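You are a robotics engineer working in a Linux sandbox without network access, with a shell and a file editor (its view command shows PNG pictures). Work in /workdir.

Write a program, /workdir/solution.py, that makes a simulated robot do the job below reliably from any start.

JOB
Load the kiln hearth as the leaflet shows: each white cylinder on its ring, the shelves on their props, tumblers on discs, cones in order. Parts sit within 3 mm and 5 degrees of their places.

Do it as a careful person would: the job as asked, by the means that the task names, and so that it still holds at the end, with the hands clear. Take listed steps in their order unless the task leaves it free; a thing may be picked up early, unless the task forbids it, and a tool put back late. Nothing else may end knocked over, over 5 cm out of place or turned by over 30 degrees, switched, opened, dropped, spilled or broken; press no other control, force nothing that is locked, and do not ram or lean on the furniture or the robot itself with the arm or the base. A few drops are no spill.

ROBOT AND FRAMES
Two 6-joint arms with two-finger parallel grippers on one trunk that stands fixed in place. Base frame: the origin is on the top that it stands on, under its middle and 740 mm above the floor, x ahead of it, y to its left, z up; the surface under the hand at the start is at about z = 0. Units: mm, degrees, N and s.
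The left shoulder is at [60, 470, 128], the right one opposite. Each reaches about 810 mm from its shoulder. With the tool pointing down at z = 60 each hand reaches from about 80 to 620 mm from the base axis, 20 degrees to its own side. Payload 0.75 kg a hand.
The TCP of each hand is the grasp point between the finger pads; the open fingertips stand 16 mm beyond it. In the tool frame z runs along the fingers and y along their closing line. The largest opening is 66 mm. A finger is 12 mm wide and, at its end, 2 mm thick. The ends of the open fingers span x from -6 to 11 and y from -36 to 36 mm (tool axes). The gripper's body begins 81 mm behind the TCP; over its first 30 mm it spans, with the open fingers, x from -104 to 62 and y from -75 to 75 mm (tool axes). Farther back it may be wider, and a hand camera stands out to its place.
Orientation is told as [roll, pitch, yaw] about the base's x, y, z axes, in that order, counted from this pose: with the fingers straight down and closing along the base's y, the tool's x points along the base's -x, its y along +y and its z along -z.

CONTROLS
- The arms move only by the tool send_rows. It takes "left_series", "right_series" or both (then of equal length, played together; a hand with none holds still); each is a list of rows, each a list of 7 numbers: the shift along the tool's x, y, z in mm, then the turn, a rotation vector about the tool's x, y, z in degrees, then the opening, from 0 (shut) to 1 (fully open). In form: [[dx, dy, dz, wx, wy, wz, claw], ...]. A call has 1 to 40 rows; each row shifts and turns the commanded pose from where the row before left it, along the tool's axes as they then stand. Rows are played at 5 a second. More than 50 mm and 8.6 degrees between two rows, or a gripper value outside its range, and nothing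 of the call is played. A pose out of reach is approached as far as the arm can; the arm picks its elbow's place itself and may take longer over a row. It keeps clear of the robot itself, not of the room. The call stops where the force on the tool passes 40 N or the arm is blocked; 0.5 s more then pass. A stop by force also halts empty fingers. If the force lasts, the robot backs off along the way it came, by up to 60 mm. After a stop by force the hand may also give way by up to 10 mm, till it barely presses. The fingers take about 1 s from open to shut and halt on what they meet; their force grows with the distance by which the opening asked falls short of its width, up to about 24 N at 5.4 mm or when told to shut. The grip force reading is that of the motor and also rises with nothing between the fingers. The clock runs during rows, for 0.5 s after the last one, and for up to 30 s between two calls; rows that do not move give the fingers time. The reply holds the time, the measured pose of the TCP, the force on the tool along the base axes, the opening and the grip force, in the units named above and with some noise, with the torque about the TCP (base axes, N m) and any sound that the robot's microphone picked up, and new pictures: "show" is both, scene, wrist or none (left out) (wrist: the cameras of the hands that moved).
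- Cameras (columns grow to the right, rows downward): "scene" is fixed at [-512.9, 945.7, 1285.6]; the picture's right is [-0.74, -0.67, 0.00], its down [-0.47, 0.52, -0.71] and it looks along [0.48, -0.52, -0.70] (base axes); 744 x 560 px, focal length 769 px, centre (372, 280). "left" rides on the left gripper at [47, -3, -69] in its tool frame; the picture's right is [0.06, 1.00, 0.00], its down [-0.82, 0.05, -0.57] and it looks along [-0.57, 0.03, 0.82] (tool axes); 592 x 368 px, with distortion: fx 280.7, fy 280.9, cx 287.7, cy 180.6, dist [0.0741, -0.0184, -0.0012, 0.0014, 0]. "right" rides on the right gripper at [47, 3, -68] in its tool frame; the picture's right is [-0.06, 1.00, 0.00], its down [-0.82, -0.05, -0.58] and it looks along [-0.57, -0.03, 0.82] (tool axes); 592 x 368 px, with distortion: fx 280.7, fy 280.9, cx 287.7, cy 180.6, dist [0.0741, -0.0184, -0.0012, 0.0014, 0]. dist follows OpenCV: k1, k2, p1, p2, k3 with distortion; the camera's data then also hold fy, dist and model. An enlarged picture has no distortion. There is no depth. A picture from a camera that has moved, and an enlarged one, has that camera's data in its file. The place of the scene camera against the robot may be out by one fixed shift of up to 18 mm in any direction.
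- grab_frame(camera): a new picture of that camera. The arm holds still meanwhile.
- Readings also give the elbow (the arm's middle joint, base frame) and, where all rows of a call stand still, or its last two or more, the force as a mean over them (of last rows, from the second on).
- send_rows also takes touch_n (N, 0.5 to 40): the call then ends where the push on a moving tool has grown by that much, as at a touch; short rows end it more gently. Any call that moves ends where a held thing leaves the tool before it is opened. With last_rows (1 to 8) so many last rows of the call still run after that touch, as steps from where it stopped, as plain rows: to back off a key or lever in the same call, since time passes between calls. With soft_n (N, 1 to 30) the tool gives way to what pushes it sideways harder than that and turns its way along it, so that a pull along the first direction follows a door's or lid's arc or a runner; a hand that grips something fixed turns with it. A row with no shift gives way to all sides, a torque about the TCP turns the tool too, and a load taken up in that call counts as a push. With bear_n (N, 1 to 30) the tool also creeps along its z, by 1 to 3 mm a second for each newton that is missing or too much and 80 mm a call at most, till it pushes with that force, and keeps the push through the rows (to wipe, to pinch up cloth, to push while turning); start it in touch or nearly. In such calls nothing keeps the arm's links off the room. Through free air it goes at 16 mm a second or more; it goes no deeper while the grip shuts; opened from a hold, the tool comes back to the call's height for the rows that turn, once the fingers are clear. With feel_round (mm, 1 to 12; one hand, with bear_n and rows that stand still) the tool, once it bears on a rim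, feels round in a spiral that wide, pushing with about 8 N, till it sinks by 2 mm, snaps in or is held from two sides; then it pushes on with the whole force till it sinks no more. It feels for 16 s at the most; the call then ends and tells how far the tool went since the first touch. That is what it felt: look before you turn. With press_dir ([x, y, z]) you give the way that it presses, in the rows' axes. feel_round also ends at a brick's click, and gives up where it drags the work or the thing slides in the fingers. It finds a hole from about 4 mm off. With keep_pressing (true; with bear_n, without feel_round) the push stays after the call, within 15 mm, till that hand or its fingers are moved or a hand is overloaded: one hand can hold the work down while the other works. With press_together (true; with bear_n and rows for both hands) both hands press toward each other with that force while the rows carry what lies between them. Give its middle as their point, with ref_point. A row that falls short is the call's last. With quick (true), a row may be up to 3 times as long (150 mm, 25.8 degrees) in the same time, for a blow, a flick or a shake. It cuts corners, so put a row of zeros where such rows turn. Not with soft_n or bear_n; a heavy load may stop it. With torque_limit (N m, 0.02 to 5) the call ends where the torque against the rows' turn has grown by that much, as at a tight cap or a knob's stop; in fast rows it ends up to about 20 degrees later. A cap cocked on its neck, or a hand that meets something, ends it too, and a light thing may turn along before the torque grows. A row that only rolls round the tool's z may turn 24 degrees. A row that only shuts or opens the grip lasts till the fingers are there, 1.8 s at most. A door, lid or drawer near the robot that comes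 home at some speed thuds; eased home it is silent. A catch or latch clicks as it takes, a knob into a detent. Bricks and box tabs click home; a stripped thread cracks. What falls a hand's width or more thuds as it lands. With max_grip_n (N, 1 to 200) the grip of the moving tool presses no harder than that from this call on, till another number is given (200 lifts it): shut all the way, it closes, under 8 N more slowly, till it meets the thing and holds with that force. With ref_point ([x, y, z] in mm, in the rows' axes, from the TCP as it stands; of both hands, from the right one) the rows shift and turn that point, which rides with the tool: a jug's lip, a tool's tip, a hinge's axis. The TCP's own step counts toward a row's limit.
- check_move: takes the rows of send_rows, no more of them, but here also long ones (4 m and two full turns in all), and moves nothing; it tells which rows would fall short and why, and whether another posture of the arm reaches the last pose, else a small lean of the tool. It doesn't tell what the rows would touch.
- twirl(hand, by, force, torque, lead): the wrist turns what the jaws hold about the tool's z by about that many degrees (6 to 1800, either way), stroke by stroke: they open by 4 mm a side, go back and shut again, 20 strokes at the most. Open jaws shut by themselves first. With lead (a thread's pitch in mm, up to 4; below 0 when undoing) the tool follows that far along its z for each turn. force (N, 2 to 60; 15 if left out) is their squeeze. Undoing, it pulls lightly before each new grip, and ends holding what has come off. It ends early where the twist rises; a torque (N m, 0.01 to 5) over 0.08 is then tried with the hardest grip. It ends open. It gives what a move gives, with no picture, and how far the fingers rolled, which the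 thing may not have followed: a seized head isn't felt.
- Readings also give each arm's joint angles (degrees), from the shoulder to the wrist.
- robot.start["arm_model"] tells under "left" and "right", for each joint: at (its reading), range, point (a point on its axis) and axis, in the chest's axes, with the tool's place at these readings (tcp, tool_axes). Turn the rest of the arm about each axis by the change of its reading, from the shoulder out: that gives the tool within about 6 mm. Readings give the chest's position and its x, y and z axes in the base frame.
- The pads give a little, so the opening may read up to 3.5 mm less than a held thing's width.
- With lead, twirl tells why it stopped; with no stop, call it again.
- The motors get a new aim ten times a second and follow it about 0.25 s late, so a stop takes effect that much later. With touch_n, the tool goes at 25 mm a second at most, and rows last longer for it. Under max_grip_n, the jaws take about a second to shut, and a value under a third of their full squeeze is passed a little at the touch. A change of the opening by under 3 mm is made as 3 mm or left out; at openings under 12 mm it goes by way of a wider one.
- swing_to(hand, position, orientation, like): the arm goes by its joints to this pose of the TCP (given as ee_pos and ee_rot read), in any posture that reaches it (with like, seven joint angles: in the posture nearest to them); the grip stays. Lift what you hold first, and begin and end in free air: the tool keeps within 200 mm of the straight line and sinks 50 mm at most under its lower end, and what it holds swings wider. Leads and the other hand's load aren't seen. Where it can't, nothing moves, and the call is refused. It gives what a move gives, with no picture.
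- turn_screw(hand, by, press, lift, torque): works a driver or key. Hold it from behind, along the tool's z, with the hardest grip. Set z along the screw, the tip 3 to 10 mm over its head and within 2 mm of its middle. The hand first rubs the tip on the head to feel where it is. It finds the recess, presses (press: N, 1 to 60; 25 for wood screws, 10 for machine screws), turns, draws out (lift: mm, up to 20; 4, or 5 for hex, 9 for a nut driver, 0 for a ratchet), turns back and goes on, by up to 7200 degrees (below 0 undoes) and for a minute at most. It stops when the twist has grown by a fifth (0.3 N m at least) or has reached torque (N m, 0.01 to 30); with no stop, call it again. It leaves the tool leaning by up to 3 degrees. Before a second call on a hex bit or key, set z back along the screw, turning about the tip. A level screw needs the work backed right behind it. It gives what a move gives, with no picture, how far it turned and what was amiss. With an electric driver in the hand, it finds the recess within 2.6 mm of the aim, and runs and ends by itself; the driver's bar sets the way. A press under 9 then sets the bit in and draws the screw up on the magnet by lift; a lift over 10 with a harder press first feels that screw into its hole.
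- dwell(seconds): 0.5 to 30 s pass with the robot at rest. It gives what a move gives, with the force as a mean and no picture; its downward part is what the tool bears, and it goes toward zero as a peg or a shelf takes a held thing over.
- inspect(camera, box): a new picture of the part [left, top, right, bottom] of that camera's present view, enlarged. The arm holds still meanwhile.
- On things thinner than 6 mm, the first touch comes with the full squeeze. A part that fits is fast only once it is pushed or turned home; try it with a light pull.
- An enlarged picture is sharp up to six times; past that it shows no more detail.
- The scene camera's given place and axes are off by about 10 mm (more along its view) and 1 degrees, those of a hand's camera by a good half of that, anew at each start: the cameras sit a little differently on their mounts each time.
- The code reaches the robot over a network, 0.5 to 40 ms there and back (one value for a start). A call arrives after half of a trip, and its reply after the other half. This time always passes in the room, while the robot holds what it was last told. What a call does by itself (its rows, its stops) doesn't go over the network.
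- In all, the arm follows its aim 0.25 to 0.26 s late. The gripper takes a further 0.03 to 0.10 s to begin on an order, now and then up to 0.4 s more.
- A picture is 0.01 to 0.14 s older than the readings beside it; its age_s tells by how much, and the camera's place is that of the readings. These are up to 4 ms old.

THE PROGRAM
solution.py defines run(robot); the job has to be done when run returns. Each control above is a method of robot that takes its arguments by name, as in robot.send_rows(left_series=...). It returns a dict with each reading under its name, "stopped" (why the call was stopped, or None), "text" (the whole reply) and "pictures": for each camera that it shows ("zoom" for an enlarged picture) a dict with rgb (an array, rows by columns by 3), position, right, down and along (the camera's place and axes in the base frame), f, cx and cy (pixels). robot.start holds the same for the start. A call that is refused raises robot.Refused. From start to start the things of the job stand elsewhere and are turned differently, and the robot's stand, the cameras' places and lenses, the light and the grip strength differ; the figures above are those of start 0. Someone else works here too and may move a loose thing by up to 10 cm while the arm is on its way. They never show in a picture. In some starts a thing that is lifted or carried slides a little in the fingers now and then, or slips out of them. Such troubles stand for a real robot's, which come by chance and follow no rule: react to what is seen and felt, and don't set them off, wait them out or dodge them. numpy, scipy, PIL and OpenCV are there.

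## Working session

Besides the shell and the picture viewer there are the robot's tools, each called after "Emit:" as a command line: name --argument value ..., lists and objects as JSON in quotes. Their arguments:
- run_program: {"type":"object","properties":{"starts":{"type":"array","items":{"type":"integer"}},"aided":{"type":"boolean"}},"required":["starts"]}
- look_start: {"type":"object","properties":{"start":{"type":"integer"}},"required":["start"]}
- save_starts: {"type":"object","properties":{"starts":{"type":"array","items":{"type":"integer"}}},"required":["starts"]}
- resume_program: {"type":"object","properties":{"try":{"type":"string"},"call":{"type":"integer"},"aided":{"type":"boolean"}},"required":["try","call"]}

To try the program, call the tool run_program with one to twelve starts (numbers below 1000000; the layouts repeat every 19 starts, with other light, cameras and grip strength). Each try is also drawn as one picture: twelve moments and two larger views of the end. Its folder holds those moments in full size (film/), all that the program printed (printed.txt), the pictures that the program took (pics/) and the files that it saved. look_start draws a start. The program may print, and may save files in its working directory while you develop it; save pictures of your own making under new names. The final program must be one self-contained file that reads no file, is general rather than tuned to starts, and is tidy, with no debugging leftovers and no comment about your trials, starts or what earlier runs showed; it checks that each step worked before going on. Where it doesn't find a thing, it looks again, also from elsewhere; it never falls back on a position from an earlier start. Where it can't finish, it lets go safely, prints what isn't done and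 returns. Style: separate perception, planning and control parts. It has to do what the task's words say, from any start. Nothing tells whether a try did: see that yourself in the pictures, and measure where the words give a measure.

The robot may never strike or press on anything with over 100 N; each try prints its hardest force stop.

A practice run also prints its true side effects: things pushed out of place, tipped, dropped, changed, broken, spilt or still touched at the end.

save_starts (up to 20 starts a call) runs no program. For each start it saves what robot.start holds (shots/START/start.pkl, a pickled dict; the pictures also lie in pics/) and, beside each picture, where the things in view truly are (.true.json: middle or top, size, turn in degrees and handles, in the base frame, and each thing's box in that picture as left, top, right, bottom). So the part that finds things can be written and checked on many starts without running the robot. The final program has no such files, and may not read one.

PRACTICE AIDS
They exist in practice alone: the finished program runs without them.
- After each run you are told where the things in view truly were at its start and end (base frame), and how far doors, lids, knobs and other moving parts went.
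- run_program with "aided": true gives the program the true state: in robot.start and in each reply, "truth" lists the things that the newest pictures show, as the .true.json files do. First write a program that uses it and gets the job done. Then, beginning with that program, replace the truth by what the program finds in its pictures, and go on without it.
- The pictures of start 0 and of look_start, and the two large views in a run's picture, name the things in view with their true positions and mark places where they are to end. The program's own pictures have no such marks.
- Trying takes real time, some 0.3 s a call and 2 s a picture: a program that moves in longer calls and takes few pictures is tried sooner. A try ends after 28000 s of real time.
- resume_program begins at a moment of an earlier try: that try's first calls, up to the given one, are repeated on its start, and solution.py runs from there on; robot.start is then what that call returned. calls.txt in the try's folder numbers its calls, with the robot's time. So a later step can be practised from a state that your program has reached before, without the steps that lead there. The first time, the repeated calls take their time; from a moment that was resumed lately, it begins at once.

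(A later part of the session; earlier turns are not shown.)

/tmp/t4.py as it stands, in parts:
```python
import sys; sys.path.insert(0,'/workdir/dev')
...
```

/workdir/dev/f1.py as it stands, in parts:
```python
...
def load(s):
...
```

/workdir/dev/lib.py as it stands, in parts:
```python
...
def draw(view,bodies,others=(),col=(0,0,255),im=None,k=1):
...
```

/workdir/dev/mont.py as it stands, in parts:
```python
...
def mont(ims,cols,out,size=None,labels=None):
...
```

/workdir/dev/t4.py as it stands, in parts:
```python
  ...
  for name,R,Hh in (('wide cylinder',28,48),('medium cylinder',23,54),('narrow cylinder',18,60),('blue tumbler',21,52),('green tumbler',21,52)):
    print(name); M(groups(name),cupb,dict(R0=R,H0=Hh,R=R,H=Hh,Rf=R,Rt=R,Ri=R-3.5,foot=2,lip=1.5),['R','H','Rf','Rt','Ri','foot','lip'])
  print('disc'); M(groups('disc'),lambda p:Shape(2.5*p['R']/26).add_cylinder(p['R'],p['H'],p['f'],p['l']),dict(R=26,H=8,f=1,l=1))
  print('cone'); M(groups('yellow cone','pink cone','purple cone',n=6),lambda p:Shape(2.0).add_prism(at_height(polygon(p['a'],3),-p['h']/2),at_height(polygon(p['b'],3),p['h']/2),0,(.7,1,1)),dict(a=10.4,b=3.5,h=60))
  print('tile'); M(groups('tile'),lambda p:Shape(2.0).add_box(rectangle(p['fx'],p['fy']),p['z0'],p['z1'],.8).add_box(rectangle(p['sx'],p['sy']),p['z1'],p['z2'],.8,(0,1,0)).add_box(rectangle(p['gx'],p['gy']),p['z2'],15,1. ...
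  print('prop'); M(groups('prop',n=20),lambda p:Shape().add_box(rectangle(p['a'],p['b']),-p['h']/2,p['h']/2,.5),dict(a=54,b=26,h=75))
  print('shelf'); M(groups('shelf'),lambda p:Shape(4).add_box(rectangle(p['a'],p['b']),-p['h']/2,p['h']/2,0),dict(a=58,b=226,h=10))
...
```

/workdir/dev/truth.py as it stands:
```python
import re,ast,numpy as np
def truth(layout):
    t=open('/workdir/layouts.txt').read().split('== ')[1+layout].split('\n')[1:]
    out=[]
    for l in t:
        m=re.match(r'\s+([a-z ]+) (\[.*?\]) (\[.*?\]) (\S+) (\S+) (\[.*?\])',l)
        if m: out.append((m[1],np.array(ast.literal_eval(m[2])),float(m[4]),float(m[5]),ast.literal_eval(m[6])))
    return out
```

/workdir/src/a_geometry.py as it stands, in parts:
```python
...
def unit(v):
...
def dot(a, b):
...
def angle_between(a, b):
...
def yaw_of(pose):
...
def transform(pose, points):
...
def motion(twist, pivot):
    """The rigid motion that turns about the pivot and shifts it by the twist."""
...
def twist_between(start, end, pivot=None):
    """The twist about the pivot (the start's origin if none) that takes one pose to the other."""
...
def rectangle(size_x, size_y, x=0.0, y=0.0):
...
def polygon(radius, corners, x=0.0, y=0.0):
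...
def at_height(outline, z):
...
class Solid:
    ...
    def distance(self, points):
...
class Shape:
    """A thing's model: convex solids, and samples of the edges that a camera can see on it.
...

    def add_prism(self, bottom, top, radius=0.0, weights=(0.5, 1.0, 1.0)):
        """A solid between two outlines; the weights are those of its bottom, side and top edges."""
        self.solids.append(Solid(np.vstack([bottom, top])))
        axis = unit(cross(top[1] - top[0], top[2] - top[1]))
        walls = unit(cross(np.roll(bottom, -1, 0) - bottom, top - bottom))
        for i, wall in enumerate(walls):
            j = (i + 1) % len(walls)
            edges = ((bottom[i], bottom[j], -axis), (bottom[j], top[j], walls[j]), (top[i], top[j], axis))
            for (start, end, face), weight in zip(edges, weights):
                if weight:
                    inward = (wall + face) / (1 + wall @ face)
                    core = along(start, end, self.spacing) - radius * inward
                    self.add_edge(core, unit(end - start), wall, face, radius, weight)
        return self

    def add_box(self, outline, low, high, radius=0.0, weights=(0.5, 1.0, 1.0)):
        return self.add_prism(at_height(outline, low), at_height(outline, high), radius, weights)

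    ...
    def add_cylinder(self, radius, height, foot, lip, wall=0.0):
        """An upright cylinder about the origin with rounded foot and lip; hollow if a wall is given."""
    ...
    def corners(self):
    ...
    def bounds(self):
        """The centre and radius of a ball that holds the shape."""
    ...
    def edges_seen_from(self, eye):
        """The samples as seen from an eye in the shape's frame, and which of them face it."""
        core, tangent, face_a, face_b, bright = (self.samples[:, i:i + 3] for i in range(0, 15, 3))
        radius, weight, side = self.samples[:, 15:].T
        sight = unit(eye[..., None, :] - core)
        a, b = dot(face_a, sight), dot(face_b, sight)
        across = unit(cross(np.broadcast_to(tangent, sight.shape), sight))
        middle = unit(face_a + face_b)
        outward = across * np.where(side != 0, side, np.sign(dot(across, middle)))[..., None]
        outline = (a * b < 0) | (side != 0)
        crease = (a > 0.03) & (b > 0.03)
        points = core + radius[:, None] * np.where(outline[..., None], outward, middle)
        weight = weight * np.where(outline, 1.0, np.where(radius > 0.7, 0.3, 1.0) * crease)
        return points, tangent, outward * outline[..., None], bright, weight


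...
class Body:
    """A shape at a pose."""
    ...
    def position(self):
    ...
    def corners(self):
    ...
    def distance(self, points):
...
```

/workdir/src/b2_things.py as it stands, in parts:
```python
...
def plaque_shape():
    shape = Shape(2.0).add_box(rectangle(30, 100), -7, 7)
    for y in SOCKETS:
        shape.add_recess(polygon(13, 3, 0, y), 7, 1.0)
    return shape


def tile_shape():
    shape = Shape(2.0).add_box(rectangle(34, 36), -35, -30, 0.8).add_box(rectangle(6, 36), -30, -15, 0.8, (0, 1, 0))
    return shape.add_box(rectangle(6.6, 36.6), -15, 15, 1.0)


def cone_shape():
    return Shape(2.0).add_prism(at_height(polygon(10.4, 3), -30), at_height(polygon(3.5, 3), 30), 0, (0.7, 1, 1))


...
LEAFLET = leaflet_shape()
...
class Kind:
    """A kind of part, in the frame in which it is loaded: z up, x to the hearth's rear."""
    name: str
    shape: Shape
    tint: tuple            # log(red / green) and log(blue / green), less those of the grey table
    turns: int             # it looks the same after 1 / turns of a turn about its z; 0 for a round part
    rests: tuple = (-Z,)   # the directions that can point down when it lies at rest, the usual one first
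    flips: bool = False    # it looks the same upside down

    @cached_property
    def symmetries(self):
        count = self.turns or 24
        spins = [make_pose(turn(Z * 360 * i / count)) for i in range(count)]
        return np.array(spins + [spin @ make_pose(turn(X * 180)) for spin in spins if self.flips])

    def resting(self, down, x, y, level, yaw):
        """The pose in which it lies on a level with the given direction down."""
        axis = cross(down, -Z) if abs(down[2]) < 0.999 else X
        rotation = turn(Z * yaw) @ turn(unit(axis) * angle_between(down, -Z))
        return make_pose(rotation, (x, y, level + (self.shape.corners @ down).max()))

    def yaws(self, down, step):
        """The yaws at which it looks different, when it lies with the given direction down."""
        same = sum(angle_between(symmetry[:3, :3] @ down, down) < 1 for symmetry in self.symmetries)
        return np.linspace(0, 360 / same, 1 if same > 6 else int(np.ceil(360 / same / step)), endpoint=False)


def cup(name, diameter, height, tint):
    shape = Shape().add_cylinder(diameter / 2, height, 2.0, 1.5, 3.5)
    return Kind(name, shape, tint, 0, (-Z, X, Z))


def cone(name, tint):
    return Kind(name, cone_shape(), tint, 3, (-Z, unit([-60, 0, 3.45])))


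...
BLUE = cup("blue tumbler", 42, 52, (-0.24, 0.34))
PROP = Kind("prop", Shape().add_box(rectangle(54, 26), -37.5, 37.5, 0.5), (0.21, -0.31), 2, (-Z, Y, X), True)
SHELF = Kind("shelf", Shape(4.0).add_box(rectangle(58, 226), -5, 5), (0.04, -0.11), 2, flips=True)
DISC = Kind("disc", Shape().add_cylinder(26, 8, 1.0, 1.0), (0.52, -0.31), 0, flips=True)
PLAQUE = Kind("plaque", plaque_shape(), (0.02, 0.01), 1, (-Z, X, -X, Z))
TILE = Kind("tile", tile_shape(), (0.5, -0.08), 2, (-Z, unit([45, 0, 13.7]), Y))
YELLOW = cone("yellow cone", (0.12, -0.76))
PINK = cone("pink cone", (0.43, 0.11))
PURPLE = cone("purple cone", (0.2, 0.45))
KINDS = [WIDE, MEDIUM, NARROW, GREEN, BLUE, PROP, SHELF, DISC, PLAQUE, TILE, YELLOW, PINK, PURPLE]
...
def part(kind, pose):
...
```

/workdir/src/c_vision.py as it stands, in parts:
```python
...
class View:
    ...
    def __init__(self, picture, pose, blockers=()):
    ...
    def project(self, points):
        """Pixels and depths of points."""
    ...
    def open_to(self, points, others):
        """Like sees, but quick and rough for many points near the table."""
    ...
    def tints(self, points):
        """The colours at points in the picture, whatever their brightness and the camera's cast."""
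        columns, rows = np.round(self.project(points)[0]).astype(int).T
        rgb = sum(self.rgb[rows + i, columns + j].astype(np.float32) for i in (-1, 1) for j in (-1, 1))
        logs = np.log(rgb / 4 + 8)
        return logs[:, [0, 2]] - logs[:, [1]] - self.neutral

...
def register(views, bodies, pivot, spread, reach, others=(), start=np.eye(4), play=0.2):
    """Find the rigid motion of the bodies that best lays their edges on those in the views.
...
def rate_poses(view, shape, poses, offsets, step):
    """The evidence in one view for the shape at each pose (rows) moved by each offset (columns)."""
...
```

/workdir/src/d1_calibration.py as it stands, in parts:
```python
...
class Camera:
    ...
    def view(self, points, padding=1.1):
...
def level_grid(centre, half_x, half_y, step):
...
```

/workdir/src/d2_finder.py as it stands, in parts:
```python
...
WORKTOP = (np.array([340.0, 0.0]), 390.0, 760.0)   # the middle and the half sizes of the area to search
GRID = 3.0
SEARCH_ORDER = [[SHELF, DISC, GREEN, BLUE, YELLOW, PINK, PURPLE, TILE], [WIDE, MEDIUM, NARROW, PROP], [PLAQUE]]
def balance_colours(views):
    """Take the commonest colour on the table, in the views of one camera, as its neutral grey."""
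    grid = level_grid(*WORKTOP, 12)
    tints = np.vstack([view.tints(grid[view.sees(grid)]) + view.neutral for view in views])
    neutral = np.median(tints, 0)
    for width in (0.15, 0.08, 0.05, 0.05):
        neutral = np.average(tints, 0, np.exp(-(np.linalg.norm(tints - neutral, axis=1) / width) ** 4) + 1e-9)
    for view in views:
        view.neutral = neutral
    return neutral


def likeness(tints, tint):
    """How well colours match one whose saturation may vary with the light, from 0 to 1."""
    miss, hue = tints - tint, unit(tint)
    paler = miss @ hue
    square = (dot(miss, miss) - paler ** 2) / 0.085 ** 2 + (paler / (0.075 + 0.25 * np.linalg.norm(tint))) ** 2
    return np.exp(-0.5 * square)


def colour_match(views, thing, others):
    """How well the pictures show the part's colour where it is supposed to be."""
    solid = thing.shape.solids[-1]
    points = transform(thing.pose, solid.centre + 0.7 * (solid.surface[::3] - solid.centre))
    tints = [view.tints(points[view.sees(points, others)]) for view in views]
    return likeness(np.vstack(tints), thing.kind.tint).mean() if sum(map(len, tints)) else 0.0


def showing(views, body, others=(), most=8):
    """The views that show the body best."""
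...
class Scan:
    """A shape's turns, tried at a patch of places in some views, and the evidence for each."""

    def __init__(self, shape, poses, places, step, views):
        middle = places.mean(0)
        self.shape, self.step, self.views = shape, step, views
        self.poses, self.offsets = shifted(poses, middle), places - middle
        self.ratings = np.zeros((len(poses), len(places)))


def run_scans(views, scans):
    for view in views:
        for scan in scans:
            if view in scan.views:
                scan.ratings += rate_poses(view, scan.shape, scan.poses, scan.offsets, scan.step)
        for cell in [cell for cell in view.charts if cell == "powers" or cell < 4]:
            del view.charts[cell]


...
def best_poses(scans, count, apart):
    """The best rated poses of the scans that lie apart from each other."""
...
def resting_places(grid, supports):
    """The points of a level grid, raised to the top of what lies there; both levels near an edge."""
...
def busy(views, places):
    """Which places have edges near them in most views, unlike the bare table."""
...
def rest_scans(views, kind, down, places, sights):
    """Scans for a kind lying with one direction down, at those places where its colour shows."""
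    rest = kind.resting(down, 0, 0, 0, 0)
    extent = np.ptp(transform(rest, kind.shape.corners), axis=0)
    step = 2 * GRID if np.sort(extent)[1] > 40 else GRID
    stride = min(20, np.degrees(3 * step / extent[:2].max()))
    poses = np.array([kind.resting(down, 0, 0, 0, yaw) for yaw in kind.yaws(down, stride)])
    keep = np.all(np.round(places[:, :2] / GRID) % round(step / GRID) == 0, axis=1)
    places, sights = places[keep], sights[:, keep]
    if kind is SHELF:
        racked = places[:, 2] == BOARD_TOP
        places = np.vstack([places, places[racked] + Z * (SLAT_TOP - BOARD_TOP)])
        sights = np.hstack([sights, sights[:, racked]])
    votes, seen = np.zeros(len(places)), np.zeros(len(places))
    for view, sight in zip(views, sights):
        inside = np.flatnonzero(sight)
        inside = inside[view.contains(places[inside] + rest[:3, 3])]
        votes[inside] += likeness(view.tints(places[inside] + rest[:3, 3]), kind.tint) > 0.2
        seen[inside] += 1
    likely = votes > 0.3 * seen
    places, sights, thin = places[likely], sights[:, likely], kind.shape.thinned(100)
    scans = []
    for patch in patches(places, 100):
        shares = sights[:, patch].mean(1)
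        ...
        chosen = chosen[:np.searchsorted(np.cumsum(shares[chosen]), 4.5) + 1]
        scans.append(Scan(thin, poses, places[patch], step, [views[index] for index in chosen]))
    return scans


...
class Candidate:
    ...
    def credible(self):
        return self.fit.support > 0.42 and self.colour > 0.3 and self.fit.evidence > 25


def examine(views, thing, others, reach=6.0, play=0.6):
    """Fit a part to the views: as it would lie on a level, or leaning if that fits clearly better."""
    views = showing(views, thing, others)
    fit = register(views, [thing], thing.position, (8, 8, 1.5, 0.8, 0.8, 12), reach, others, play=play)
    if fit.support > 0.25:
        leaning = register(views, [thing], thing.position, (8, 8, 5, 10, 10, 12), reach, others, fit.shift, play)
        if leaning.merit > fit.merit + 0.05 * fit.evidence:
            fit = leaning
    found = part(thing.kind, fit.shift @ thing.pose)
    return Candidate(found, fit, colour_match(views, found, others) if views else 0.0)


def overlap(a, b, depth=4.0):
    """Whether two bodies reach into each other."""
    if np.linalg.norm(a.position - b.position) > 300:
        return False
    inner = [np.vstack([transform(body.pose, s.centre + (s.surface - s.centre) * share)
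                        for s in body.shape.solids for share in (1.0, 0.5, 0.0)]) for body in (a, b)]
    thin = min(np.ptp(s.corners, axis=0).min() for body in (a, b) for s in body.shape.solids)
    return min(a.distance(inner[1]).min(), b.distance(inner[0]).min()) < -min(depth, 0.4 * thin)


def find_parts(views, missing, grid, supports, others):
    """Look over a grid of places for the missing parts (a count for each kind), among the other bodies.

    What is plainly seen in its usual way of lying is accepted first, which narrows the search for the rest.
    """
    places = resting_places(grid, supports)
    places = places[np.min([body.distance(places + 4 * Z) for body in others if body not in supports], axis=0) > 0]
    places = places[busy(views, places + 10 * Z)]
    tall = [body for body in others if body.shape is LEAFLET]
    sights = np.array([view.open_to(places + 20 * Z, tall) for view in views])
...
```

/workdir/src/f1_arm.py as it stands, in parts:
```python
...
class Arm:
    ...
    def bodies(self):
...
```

```bash
cd /workdir; python - <<'E'
p='src/a_geometry.py'; s=open(p).read()
s=s.replace("points = core + radius[:, None] * np.where(outline[..., None], outward, middle)","points = core + radius[:, None] * np.where(outline[..., None], outward, unit(middle + 0.5 * outward))")
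s=s.replace('''        """A solid between two outlines; the weights are those of its bottom, side and top edges."""''','''        """A solid between two outlines; the radii and weights are those of its bottom, side and top edges."""''')
s=s.replace("def add_prism(self, bottom, top, radius=0.0,","def add_prism(self, bottom, top, radii=0.0,")
s=s.replace("for (start, end, face), weight in zip(edges, weights):","for (start, end, face), radius, weight in zip(edges, np.broadcast_to(radii, 3), weights):")
s=s.replace("def add_box(self, outline, low, high, radius=0.0,","def add_box(self, outline, low, high, radii=0.0,").replace("at_height(outline, high), radius, weights)","at_height(outline, high), radii, weights)")
open(p,'w').write(s)
p='src/b2_things.py'; s=open(p).read()
s=s.replace('''    shape = Shape(2.0).add_box(rectangle(34, 36), -35, -30, 0.8).add_box(rectangle(6, 36), -30, -15, 0.8, (0, 1, 0))
    return shape.add_box(rectangle(6.6, 36.6), -15, 15, 1.0)''','''    shape = Shape(2.0).add_box(rectangle(34, 36), -35, -31, 0.7)
    shape.add_box(rectangle(6.5, 36), -31, -14.5, 0.7, (0, 0.5, 0))
    return shape.add_box(rectangle(7, 36), -14.5, 15, 0.7)


def shelf_shape():
    shape = Shape(4.0).add_box(rectangle(58, 226), -5, 5)
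    shape.samples[np.abs(shape.samples[:, 3]) > 0.5, 16] *= 3   # the short edges alone fix it lengthwise
    return shape''')
s=s.replace("polygon(3.5, 3)","polygon(3.95, 3)").replace("polygon(13, 3, 0, y)","polygon(12.45, 3, 0, y)").replace("unit([-60, 0, 3.45])","unit([-60, 0, 3.22])").replace("unit([45, 0, 13.7])","unit([46, 0, 13.5])")
s=s.replace("Shape(4.0).add_box(rectangle(58, 226), -5, 5), (0.04, -0.11), 2, flips=True","shelf_shape(), (0.04, -0.15), 2, flips=True, mottle=0.08").replace("(0.5, -0.08)","(0.47, -0.18)").replace("(0.2, 0.45))","(0.22, 0.47))").replace("(0.02, 0.01)","(0.01, 0.02)")
s=s.replace("-37.5, 37.5, 0.5)","-37.5, 37.5, (1.6, 0, 1.6))").replace("add_cylinder(diameter / 2, height, 2.0, 1.5, 3.5)","add_cylinder(diameter / 2, height, 2.0, 1.7, 3.5)")
s=s.replace('''# it looks the same upside down
''','''# it looks the same upside down
    mottle: float = 0.0    # how far its tint varies from spot to spot
''')
open(p,'w').write(s)
p='src/d2_finder.py'; s=open(p).read()
s=s.replace('''def likeness(tints, tint):
    """How well colours match one whose saturation may vary with the light, from 0 to 1."""
    miss, hue = tints - tint, unit(tint)
    paler = miss @ hue
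    square = (dot(miss, miss) - paler ** 2) / 0.085 ** 2 + (paler / (0.075 + 0.25 * np.linalg.norm(tint))) ** 2
    return np.exp(-0.5 * square)''','''def likeness(tints, kind):
    """How well colours match a kind's, whose saturation may vary with the light, from 0 to 1."""
    miss, spread = tints - kind.tint, 0.08 + kind.mottle
    paler = miss @ unit(kind.tint)
    square = (dot(miss, miss) - paler ** 2) / spread ** 2 + (paler / (spread + 0.25 * np.linalg.norm(kind.tint))) ** 2
    return np.exp(-0.5 * square)''')
s=s.replace("np.vstack(tints), thing.kind.tint)","np.vstack(tints), thing.kind)").replace("rest[:3, 3]), kind.tint)","rest[:3, 3]), kind)")
i=s.index('def find_parts')
s=s[:i]+'''def ranked_candidates(views, kind, scans, count, others):
    """Examine a kind's best rated poses till so many are plainly there or the tries are used up."""
    candidates = []
    for pose in best_poses(scans, 25 * count, 12):
        plain = [candidate.part for candidate in candidates if candidate.plain]
        if len(plain) >= count or len(candidates) >= 2 * count + 3:
            break
        if not any(overlap(part(kind, pose), body, 9.0) for body in plain):
            candidates.append(examine(views, part(kind, pose), [*others, *plain]))
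    return candidates


def best_explanation(views, candidates, missing, others):
    """The credible candidates that explain the most without reaching into each other."""
    chosen = []
    for candidate in sorted(candidates, key=lambda c: -c.fit.merit * c.colour):
        kind, known = candidate.part.kind, [*others, *(c.part for c in chosen)]
        if candidate.fit.support > 0.3 and sum(c.part.kind is kind for c in chosen) < missing[kind]:
            if not any(overlap(candidate.part, body) for body in known):
                if not candidate.plain:
                    candidate = examine(views, candidate.part, known, 3.0)
                if candidate.credible:
                    chosen.append(candidate)
    return chosen


def find_parts(views, missing, grid, supports, others):
    """Look over a grid of places for the missing parts (a count for each kind), among the other bodies.

    What is plainly seen in its usual way of lying is accepted first, which narrows the search for the rest.
    """
    places = resting_places(grid, supports)
    places = places[np.min([body.distance(places + 4 * Z) for body in others if body not in supports], axis=0) > 0]
    places = places[busy(views, places + 10 * Z)]
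    tall = [body for body in others if body.shape is LEAFLET]
    sights = np.array([view.open_to(places + 20 * Z, tall) for view in views])
    found, doubtful, lacking = [], [], dict(missing)
    for rank, group in itertools.product(range(max(len(kind.rests) for kind in missing)), SEARCH_ORDER):
        kinds = [kind for kind in group if lacking.get(kind) and rank < len(kind.rests)]
        if kinds:
            known = [*others, *(candidate.part for candidate in found)]
            free = np.all([c.part.distance(places + 4 * Z) > 3 for c in found] + [places[:, 2] >= 0], axis=0)
            scans = {kind: rest_scans(views, kind, kind.rests[rank], places[free], sights[:, free]) for kind in kinds}
            run_scans(views, sum(scans.values(), []))
            fresh = [c for kind in kinds for c in ranked_candidates(views, kind, scans[kind], lacking[kind], known)]
            chosen = best_explanation(views, doubtful + fresh, lacking, known)
            doubtful = [candidate for candidate in chosen if not candidate.plain]
            for candidate in chosen:
                if candidate.plain:
                    found.append(candidate)
                    lacking[candidate.part.kind] -= 1
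    return found + doubtful
'''
s=s.replace('''        return self.fit.support > 0.42 and self.colour > 0.3 and self.fit.evidence > 25
''','''        return self.fit.support > 0.45 and self.colour > 0.35 and self.fit.evidence > 25

    @property
    def plain(self):
        return self.credible and self.fit.support > 0.68
''')
s=s.replace('''    return min(a.distance(inner[1]).min(), b.distance(inner[0]).min()) < -min(depth, 0.4 * thin)''','''    return min(a.distance(inner[1]).min(), b.distance(inner[0]).min()) < -min(depth, 0.4 * thin)''')
open(p,'w').write(s)
E
cd dev; sed -i "s/foot=2,lip=1.5),\['R','H','Rf','Rt','Ri','foot','lip'\]/foot=2,lip=1.7),['R','H','Rf','Rt','Ri']/; s/dict(R=26,H=8,f=1,l=1))/dict(R=26,H=8,f=1,l=1),['R','H'])/; s/p\['h'\]\/2,.5),dict(a=54/p['h']\/2,(1.6,0,1.6)),dict(a=54/" t4.py; python t4.py | head -18 | grep -A1 -E "cylinder|tumbler|disc|prop"
cat > ev.sh <<'E'
export OMP_NUM_THREADS=1; (python f1.py 1 2 3 4 5 6 7 8 > /tmp/a.txt 2>&1 &  python f1.py 0 9 11 12 13 14 15 16 > /tmp/b.txt 2>&1; wait); cat /tmp/a.txt /tmp/b.txt | awk '/hearth/ {printf "%s:",$1; next} /missing|Error|line/ {print; next} {for(i=1;i<=NF;i++){if($i=="sup")s=$(i+1); if($i=="tilt")t=$(i+1); if($i=="col")c=$(i+1)}; if(s<0.68||t>100||c<0.5) print}' | sed 's/array//' | cut -c1-150
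E
bash ev.sh
```

```text
wide cylinder
{'R': (28.04, 0.02), 'H': (47.36, 0.09), 'Rf': (28.03, 0.05), 'Rt': (27.99, 0.02), 'Ri': (24.4, 0.02)} sup 0.81
medium cylinder
{'R': (22.96, 0.02), 'H': (53.31, 0.1), 'Rf': (23.18, 0.05), 'Rt': (22.88, 0.02), 'Ri': (19.47, 0.02)} sup 0.81
narrow cylinder
{'R': (17.98, 0.02), 'H': (59.67, 0.11), 'Rf': (17.97, 0.05), 'Rt': (17.97, 0.02), 'Ri': (14.38, 0.02)} sup 0.81
blue tumbler
{'R': (21.02, 0.02), 'H': (52.46, 0.1), 'Rf': (20.79, 0.05), 'Rt': (20.84, 0.02), 'Ri': (17.42, 0.02)} sup 0.78
green tumbler
{'R': (20.94, 0.02), 'H': (51.8, 0.12), 'Rf': (21.0, 0.06), 'Rt': (20.76, 0.02), 'Ri': (17.44, 0.02)} sup 0.77
disc
{'R': (25.86, 0.02), 'H': (7.51, 0.08)} sup 0.78
--
prop
{'a': (54.0, 0.03), 'b': (26.0, 0.03), 'h': (75.3, 0.09)} sup 0.74
1:  narrow cylinder [ 104.29 -597.72   30.06] tilt 180 sup 0.78 ev 80 col 0.82 
  green tumbler   [ 343.78 -355.54   30.12] tilt 97 sup 0.63 ev 459 col 0.77 ('dipped tumbler', ([-0.22, -4.54, -4.88]), 0.0)
  missing ['prop'] time 0.9 2.4 27.4 418
2:  tile            [ 485.6  -479.02   37.43] tilt 1 sup 0.67 ev 495 col 0.97 
  prop            [267.04 275.09  46.68] tilt 1 sup 0.65 ev 219 col 0.90 ('shelf prop', ([-4.96,  1.09, -0.32]), 0.0)
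  yellow cone     [ 151.23 -312.53   33.34] tilt 4 sup 0.66 ev 113 col 0.92 ('witness cone', ([1.23, 1.47, 3.34]), 0.0)
  missing ['shelf'] time 0.8 2.6 22.4 529
3:  missing [] time 0.8 2.4 16.2 567
4:  missing [] time 0.8 2.5 15.9 567
5:  prop            [195.11 537.3   36.65] tilt 0 sup 0.74 ev 237 col 0.49 ('shelf prop', ([-2.89,  0.3 , -1.35]), 0.0)
  prop            [165.23 243.99  13.67] tilt 92 sup 0.70 ev 353 col 0.49 ('shelf prop', ([-2.77,  0.99,  0.67]), 90.0)
  purple cone     [ 155.   -363.71    2.79] tilt 93 sup 0.63 ev 483 col 0.93 
  prop            [267.68 420.06  46.69] tilt 0 sup 0.63 ev 326 col 0.68 ('shelf prop', ([-4.32,  0.06, -0.31]), 0.0)
  prop            [294.4  224.64  44.82] tilt 1 sup 0.62 ev 341 col 0.68 ('shelf prop', ([-3.6 , -0.36, -2.18]), 0.0)
  missing ['narrow cylinder'] time 0.8 2.4 26.1 585
6:  tile            [ 171.37 -384.58   37.33] tilt 1 sup 0.66 ev 610 col 0.92 
  missing ['prop'] time 0.7 2.1 18.9 585
7:  missing ['shelf'] time 0.7 2.4 15.2 585
8:  tile            [ 265.84 -156.47   46.72] tilt 1 sup 0.66 ev 828 col 0.68 
  missing ['prop'] time 0.8 2.5 21.2 585
0:  missing [] time 0.9 2.2 16.0 407
9:  missing [] time 0.8 2.5 15.6 510
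11:  yellow cone     [ 240.4  -355.15   40.24] tilt 0 sup 0.70 ev 143 col 0.47 ('witness cone', ([-1.6 ,  0.85,  1.24]), 0.0)
  plaque          [ 320.61 -449.21   15.63] tilt 1 sup 0.67 ev 658 col 0.97 ('cone plaque', ([ 1.61,  1.79, -0.37]), 0.0)
  tile            [ 444.73 -572.25   36.09] tilt 1 sup 0.64 ev 420 col 0.96 
  prop            [285.93 280.9   45.76] tilt 0 sup 0.67 ev 230 col 0.94 ('shelf prop', ([-5.07,  1.9 , -1.24]), 0.0)
  missing [] time 0.7 2.4 43.2 529
12:  tile            [ 334.75 -389.14   47.86] tilt 1 sup 0.63 ev 686 col 0.90 
  missing [] time 0.7 2.4 18.8 554
13:  tile            [ 407.07 -625.05   37.53] tilt 1 sup 0.66 ev 444 col 0.97 
  missing ['shelf'] time 0.7 2.5 18.2 564
14:  tile            [ 296.93 -504.03   37.47] tilt 1 sup 0.65 ev 603 col 0.98 
  missing ['prop'] time 0.7 2.3 20.0 569
15:  green tumbler   [ 280.08 -150.79   34.93] tilt 1 sup 0.85 ev 546 col 0.49 ('dipped tumbler', ([-2.92,  1.21, -0.07]), 0.0)
  missing ['prop', 'tile'] time 0.7 2.5 20.5 588
16:  tile            [ 403.43 -155.02   47.01] tilt 0 sup 0.67 ev 498 col 0.73 
  prop            [209.77 132.1   37.48] tilt 2 sup 0.64 ev 311 col 0.77 ('shelf prop', ([ 4.77,  3.1 , -0.52]), 0.0)
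  missing [] time 0.7 2.4 19.9 588
```

```bash
cd /workdir/dev; cat > f2.py <<'E'
from lib import *
from f1 import load
from truth import truth
KN={k.name:k for k in KINDS}
K={'kiln shelf':SHELF,'shelf prop':PROP,'narrow porcelain cylinder':NARROW,'dipped tumbler':GREEN}
ims=[];lab=[]
for s in map(int,sys.argv[1:]):
    S,vs=load(s); F=pickle.load(open(f'/workdir/data/found{s}.pkl','rb'))
    P=[part(KN[n],p) for n,p in F['parts']]; fx=[Body(sh,p) for sh,p in zip((BOARDS[1],BOARDS[-1],LEAFLET),F['fix'])]; H=Body(HEARTH,S['hearth'])
    for name,c,yaw,tilt,zr in truth(s):
        if name in K and min(np.linalg.norm(p.position-c) for p in P if p.kind.shape.corners.shape==K[name].shape.corners.shape)>9:
            k=K[name]; oth=[p for p in P if np.linalg.norm(p.position-c)>15]+fx+[H]+STAND
            down=k.rests[0] if tilt<45 else k.rests[1]
            cs=[examine(vs,part(k,k.resting(down,c[0],c[1],round(zr[0]),y)),oth) for y in ([yaw+90] if tilt<45 else range(0,360,20))]
            b=max(cs,key=lambda c:c.fit.merit); print(s,name,c,tilt,b.part.position-c,f'{b.fit.support:.2f} {b.fit.evidence:.0f} {b.colour:.2f}',[p.kind.name if p in P else 'fix' for p in oth if overlap(p,b.part)])
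            for v in showing(vs,b.part,oth,3):
                im=draw(v,[b.part],oth); u=v.project(b.part.position)[0].astype(int); im=cv2.copyMakeBorder(im,400,400,400,400,0); ims.append(im[u[1]+290:u[1]+510,u[0]+280:u[0]+520]); lab.append(s)
mont(ims,6,'/workdir/pics/m.png',labels=lab)
E
python f2.py 1 2 5 6 7 8 13 14 15
```

```text
1 shelf prop [ 94. 255.  38.] 0.0 [-0.63  0.58 -1.04] 0.87 280 0.91 []
2 kiln shelf [372. 325.  22.] 0.0 [-5.12  1.15 -0.77] 0.89 709 0.73 []
5 narrow porcelain cylinder [ 163. -167.   18.] 90.0 [-5.88  0.2  -0.26] 0.80 437 0.17 []
6 shelf prop [670. 405.  38.] 0.0 [-2.99  2.14  1.03] 0.75 221 0.99 []
7 kiln shelf [372. 225.  22.] 0.0 [-3.71 -0.09 -0.58] 0.94 1064 0.62 []
8 shelf prop [646. 315.  38.] 0.0 [ 3.09 -4.62 -1.02] 0.77 114 0.99 []
13 kiln shelf [372. 225.  22.] 0.0 [ 5.28 -4.4  -0.69] 0.88 792 0.73 []
14 shelf prop [200. 269.  44.] 16.0 [ 1.81 -1.84 -2.74] 0.59 180 0.95 []
14 shelf prop [290. 351.  47.] 0.0 [ 2.37 -1.41 -1.54] 0.74 263 0.89 []
15 shelf prop [227. 517.  38.] 0.0 [-4.39  0.53  0.02] 0.81 251 0.87 []
```

View /workdir/pics/m.png

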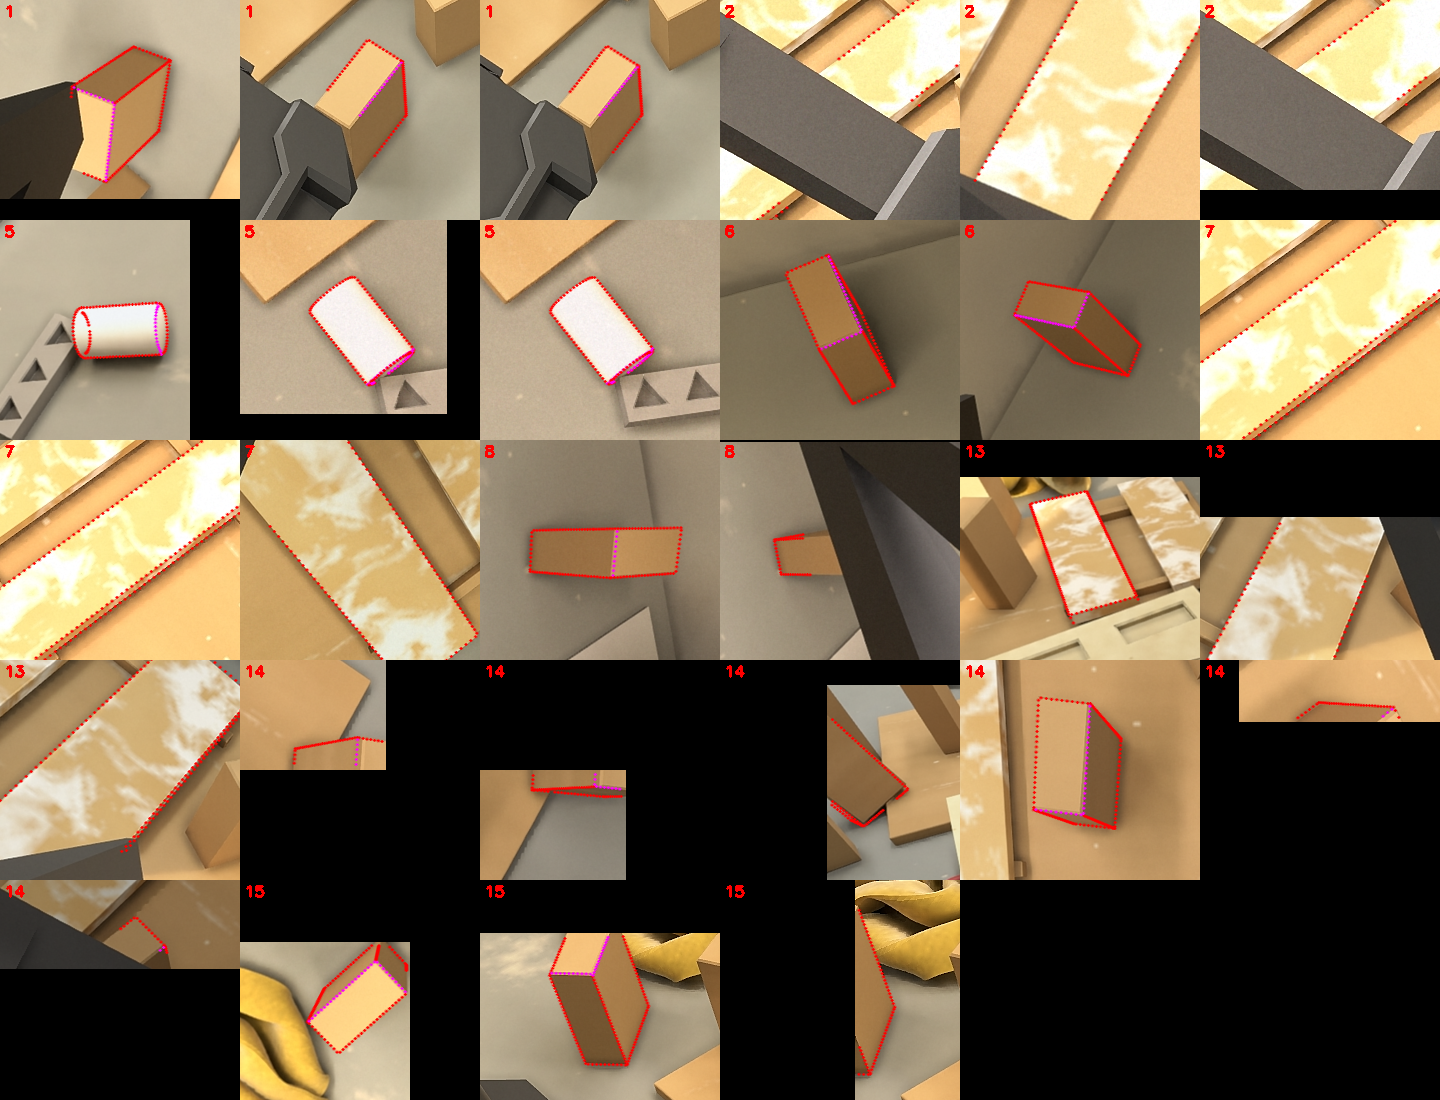

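```bash
cd /workdir; python - <<'E'
p='src/c_vision.py'; s=open(p).read()
s=s.replace('''        """The colours at points in the picture, whatever their brightness and the camera's cast."""''','''        """The colours at points in the picture, whatever their brightness and the camera's cast; NaN in glare."""''')
s=s.replace("        return logs[:, [0, 2]] - logs[:, [1]] - self.neutral","        return np.where(rgb[:, 1:2] > 4 * 232, np.nan, logs[:, [0, 2]] - logs[:, [1]] - self.neutral)")
open(p,'w').write(s)
p='src/d2_finder.py'; s=open(p).read()
s=s.replace("    neutral = np.median(tints, 0)\n","    tints = tints[np.isfinite(tints[:, 0])]\n    neutral = np.median(tints, 0)\n")
s=s.replace("    return np.exp(-0.5 * square)","    return np.nan_to_num(np.exp(-0.5 * square), nan=0.7 if np.linalg.norm(kind.tint) < 0.4 else 0.1)")
s=s.replace('''    def __init__(self, shape, poses, places, step, views):''','''    def __init__(self, shape, poses, places, step, views, coverage=1.0):''')
s=s.replace("        self.shape, self.step, self.views = shape, step, views\n","        self.shape, self.step, self.views, self.weights = shape, step, views, (coverage + 0.7) ** -0.8\n")
s=s.replace("scan.ratings += rate_poses(","scan.ratings += scan.weights * rate_poses(")
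s=s.replace("        scans.append(Scan(thin, poses, places[patch], step, [views[index] for index in chosen]))","        scans.append(Scan(thin, poses, places[patch], step, [views[index] for index in chosen],\n                          sights[chosen][:, patch].sum(0)))")
open(p,'w').write(s)
E
cd dev; cat > f3.py <<'E'
from lib import *
import lib
from f1 import load
s=int(sys.argv[1]); kind=globals()[sys.argv[2]]
S,vs=load(s); F=pickle.load(open(f'/workdir/data/found{s}.pkl','rb'))
F=[Body(sh,p) for sh,p in zip((BOARDS[1],BOARDS[-1],LEAFLET),F['fix'])]; H=Body(HEARTH,S['hearth'])
old=lib.examine
def ex(v,t,*a,**k):
    c=old(v,t,*a,**k)
    if t.kind is kind: print(t.position,round(yaw_of(t.pose)),round(angle_between(t.pose[:3,2],Z)),'->',c.part.position,round(angle_between(c.part.pose[:3,2],Z)),f'{c.fit.support:.2f} {c.fit.evidence:.0f} {c.colour:.2f}')
    return c
lib.examine=ex
find_parts(vs,COUNTS,level_grid(*WORKTOP,GRID),F[:2]+[H],F+[H]+STAND)
E
python f3.py 7 SHELF & python f3.py 1 GREEN > /tmp/c.txt; wait; cat /tmp/c.txt
```

```text
[366. 222.  22.] 0 0 -> [367.73 224.9   19.71] 9 0.77 934 0.74
[456. 222.  22.] 0 0 -> [458.85 225.53  20.68] 0 0.92 1125 0.74
[ 342. -354.   35.] 0 0 -> [ 342.32 -353.63   31.84] 0 0.76 545 0.81
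[ 342. -354.   30.] -57 90 -> [ 343.61 -355.31   29.95] 96 0.62 450 0.78
[ 594. -360.   21.] 76 90 -> [ 586.6  -357.29   23.45] 90 0.22 35 0.18
[ 588. -372.   21.] 95 90 -> [ 582.6  -372.35   20.88] 90 0.08 19 0.20
[ 594. -384.   21.] 133 90 -> [ 596.15 -376.08   22.42] 91 0.28 77 0.20
[ 366. -390.   30.] 114 90 -> [ 366.22 -389.05   38.41] 90 0.43 273 0.23
[ 343.61 -355.31   29.95] -53 96 -> [ 343.76 -355.51   30.12] 97 0.64 460 0.77
[ 342. -354.   35.] 0 180 -> [ 342.52 -353.95   32.27] 179 0.62 432 0.81
[252. -72.  72.] 0 180 -> [250.82 -71.21  72.5 ] 174 0.33 168 0.61
[ 594. -372.   26.] 0 180 -> [ 596.53 -369.31   23.77] 180 0.10 19 0.20
[ 366. -384.   35.] 0 180 -> [ 365.78 -384.08   38.51] 178 0.39 238 0.26
[ 336. -342.   35.] 0 180 -> [ 339.11 -349.41   33.69] 175 0.55 359 0.82
[ 343.76 -355.51   30.12] -53 97 -> [ 343.78 -355.53   30.12] 97 0.63 459 0.77
```

```bash
cd /workdir; python - <<'E'
p='src/d2_finder.py'; s=open(p).read()
i=s.index('def examine'); j=s.index('def ranked_candidates')
s=s[:i]+'''def examine(views, thing, others, reach=6.0, play=0.6):
    """Fit a part to the views: as it would lie on a level, or leaning if that fits clearly better."""
    views = showing(views, thing, others)

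    def fit_from(start, sink, lean):
        return register(views, [thing], thing.position, (8, 8, sink, lean, lean, 12), reach, others, start, play)

    fit = fit_from(np.eye(4), 1.5, 0.8)
    if fit.support > 0.25:
        leaning = fit_from(fit.shift, 5, 10)
        if leaning.merit > fit.merit + 0.05 * fit.evidence:
            level = motion(twist_between(np.eye(4), leaning.shift, thing.position) * [1, 1, 0, 0, 0, 1], thing.position)
            fit = max(fit, fit_from(level, 1.5, 0.8), key=lambda f: f.merit)
            fit = leaning if leaning.merit > fit.merit + 0.05 * fit.evidence else fit
    found = part(thing.kind, fit.shift @ thing.pose)
    return Candidate(found, fit, colour_match(views, found, others) if views else 0.0)


def overlap(a, b, depth=4.0):
    """Whether two bodies reach into each other, or a part has sunk into a fixture."""
    if not isinstance(b, Part):
        return b.distance(a.position[None])[0] < -2 or b.distance(a.corners).min() < -8
    if np.linalg.norm(a.position - b.position) > a.shape.bounds[1] + b.shape.bounds[1] + 20:
        return False
    inner = [np.vstack([transform(body.pose, s.centre + (s.surface - s.centre) * share)
                        for s in body.shape.solids for share in (1.0, 0.5, 0.0)]) for body in (a, b)]
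    thin = min(np.ptp(s.corners, axis=0).min() for body in (a, b) for s in body.shape.solids)
    return min(a.distance(inner[1]).min(), b.distance(inner[0]).min()) < -min(depth, 0.4 * thin)


'''+s[j:]
s=s.replace("self.fit.support > 0.68","self.fit.support > 0.66")
open(p,'w').write(s)
p='src/b2_things.py'; s=open(p).read()
s=s.replace("add_box(rectangle(34, 36), -35, -31, 0.7)","add_box(rectangle(34, 36), -35, -31, 0.7, (0.3, 0.3, 1))").replace("-14.5, 0.7, (0, 0.5, 0))","-14.5, 0.7, (0, 0.3, 0))")
open(p,'w').write(s)
E
cd dev; sed -i 's/s<0.68/s<0.66/' ev.sh; bash ev.sh
```

```text
1:  missing [] time 1.0 2.7 18.6 423
2:  prop            [267.04 275.08  46.68] tilt 1 sup 0.65 ev 219 col 0.91 ('shelf prop', ([-4.96,  1.08, -0.32]), 0.0)
  yellow cone     [ 151.18 -312.24   33.3 ] tilt 2 sup 0.63 ev 107 col 0.89 ('witness cone', ([1.18, 1.76, 3.3 ]), 0.0)
  missing ['shelf'] time 0.9 2.7 23.0 529
3:  missing ['prop', 'shelf'] time 0.9 2.7 21.3 549
4:  missing [] time 0.9 2.8 19.3 566
5:  prop            [195.11 537.3   36.65] tilt 0 sup 0.74 ev 237 col 0.49 ('shelf prop', ([-2.89,  0.3 , -1.35]), 0.0)
  prop            [165.23 243.99  13.67] tilt 92 sup 0.70 ev 353 col 0.49 ('shelf prop', ([-2.77,  0.99,  0.67]), 90.0)
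  purple cone     [ 155.   -363.71    2.79] tilt 93 sup 0.63 ev 483 col 0.93 
  prop            [267.68 420.06  46.69] tilt 0 sup 0.63 ev 326 col 0.68 ('shelf prop', ([-4.32,  0.06, -0.31]), 0.0)
  prop            [294.4  224.64  44.82] tilt 1 sup 0.62 ev 341 col 0.68 ('shelf prop', ([-3.6 , -0.36, -2.18]), 0.0)
  missing [] time 0.9 2.8 31.3 581
6:  missing [] time 0.9 2.7 16.6 581
7:  missing [] time 0.9 2.7 17.3 581
8:  missing [] time 0.8 2.7 18.2 581
0:  missing ['shelf'] time 1.0 2.5 18.3 407
9:  missing [] time 0.9 2.6 18.0 518
11:  yellow cone     [ 240.4  -355.15   40.24] tilt 0 sup 0.70 ev 143 col 0.47 ('witness cone', ([-1.6 ,  0.85,  1.24]), 0.0)
  missing [] time 0.9 2.8 18.0 542
12:  tile            [ 334.75 -389.15   47.8 ] tilt 1 sup 0.64 ev 628 col 0.90 
  shelf           [367.73 309.47  21.13] tilt 1 sup 0.63 ev 344 col 0.78 
  missing [] time 0.8 2.6 22.0 567
13:  shelf           [468.71 242.05  19.39] tilt 1 sup 0.55 ev 554 col 0.72 
  missing ['shelf'] time 0.9 3.2 20.4 569
14:  missing ['prop'] time 0.9 2.9 21.1 574
15:  green tumbler   [ 280.08 -150.79   34.93] tilt 1 sup 0.85 ev 546 col 0.49 ('dipped tumbler', ([-2.92,  1.21, -0.07]), 0.0)
  tile            [ 197.41 -331.85   43.33] tilt 2 sup 0.46 ev 121 col 0.63 
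  missing [] time 0.9 3.2 20.8 574
16:  missing [] time 0.8 2.5 17.2 574
```

```bash
cd /workdir/dev; python f3.py 13 SHELF & python f3.py 0 SHELF > /tmp/c.txt; wait; echo; cat /tmp/c.txt; echo; python f3.py 3 PROP | head -12 & python f3.py 14 PROP | head -12 > /tmp/c.txt; wait; echo; cat /tmp/c.txt
```

```text
[ 624. -318.    5.] 58 0 -> [ 624.47 -319.7     2.7 ] 1 0.45 221 0.69
[ 612. -306.    5.] 58 0 -> [ 614.46 -305.37    6.09] 1 0.22 99 0.73
[ 624. -306.    5.] 58 0 -> [ 622.94 -306.67    6.01] 0 0.18 72 0.73
[ 540. -288.    5.] 176 0 -> [ 540.63 -292.22    2.97] 1 0.14 103 0.74
[468. 252.  22.] 0 0 -> [468.59 242.29  19.65] 1 0.55 554 0.73
[468. 240.  14.] 0 0 -> [469.54 241.19  15.09] 9 0.52 454 0.72
[ 600. -306.    5.] 58 0 -> [ 612.71 -312.02    1.74] 10 0.41 181 0.58
[468.59 242.29  19.65] -1 1 -> [468.69 242.08  19.43] 1 0.55 554 0.73
[468.69 242.08  19.43] -1 1 -> [468.71 242.06  19.39] 1 0.55 554 0.72
[468.71 242.06  19.39] -1 1 -> [468.71 242.05  19.39] 1 0.55 554 0.72

[ 108. -366.    5.] 135 0 -> [ 109.24 -367.39   10.23] 13 0.40 317 0.68
[486. 204.  22.] 13 0 -> [484.1  207.19  22.72] 0 0.18 137 0.74
[ 120. -372.    5.] 144 0 -> [ 117.96 -369.26   10.03] 0 0.23 184 0.69
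[ 636. -204.    5.] 63 0 -> [ 637.45 -206.25    4.94] 1 0.15 38 0.83
[ 102. -354.    5.] 130 0 -> [  99.76 -351.41    5.53] 1 0.14 109 0.66
[312.  24.  51.] 176 0 -> [310.5   24.57  50.64] 2 0.33 322 0.76
[498. 204.  14.] 18 0 -> [496.12 208.26  16.57] 1 0.14 96 0.75
[310.5   24.57  50.64] 179 2 -> [308.22  26.66  53.59] 2 0.28 325 0.76

[156.   18.   37.5] 36 0 -> [158.16  20.15  36.33] 0 0.75 435 0.97
[168.  216.   37.5] 18 0 -> [170.87 214.59  35.98] 0 0.83 496 0.92
[150.  282.   37.5] 126 0 -> [146.86 282.88  36.06] 0 0.78 481 0.91
[288.   84.   37.5] 18 0 -> [287.2   81.94  40.6 ] 2 0.32 214 0.96
[282.   90.   46.5] 18 0 -> [284.61  85.58  43.68] 2 0.22 147 0.96
[ 240.  -510.    37.5] 0 0 -> [ 243.77 -518.75   33.65] 8 0.52 233 0.14
[288.   72.   37.5] 18 0 -> [286.24  73.5   34.24] 2 0.23 164 0.97
[ 240.  -492.    54.5] 54 0 -> [ 235.85 -492.92   53.59] 1 0.41 194 0.19
[ 342.  -408.    46.5] 18 0 -> [ 342.94 -408.36   46.66] 1 0.20 125 0.86
[ 672.  -414.    37.5] 36 0 -> [ 678.08 -417.92   31.67] 0 0.26 104 0.16
[ 282.  -390.    46.5] 126 0 -> [ 286.3  -392.17   41.03] 4 0.32 213 0.43
[287.2   81.94  40.6 ] 4 2 -> [287.13  82.5   40.87] 3 0.33 219 0.96

[156.  198.   37.5] 0 0 -> [160.25 195.03  36.78] 0 0.85 517 0.96
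[204.  264.   37.5] 36 0 -> [196.25 262.19  36.74] 3 0.19 53 0.92
[186.  372.   37.5] 18 0 -> [185.17 373.79  36.88] 0 0.81 223 0.94
[300.  342.   46.5] 72 0 -> [292.32 349.62  45.49] 1 0.79 256 0.89
[ 384.  -336.    46.5] 18 0 -> [ 385.27 -336.67   45.04] 3 0.25 201 0.67
[ 378.  -324.    46.5] 18 0 -> [ 378.08 -322.79   45.73] 1 0.27 242 0.71
[ 342.  -210.    46.5] 54 0 -> [ 341.78 -207.19   46.09] 1 0.18 96 0.82
[414.  384.   46.5] 90 0 -> [415.05 384.33  44.08] 2 0.35 77 0.93
[ 648.  -204.    37.5] 72 0 -> [ 650.52 -204.37   37.07] 0 0.18 27 0.22
[186.  246.   37.5] 108 0 -> [189.71 242.58  38.69] 8 0.32 107 0.57
[ 456.  -348.    46.5] 18 0 -> [ 455.04 -351.11   40.71] 3 0.17 132 0.26
[415.05 384.33  44.08] 90 2 -> [415.16 383.99  44.33] 3 0.39 89 0.94
```

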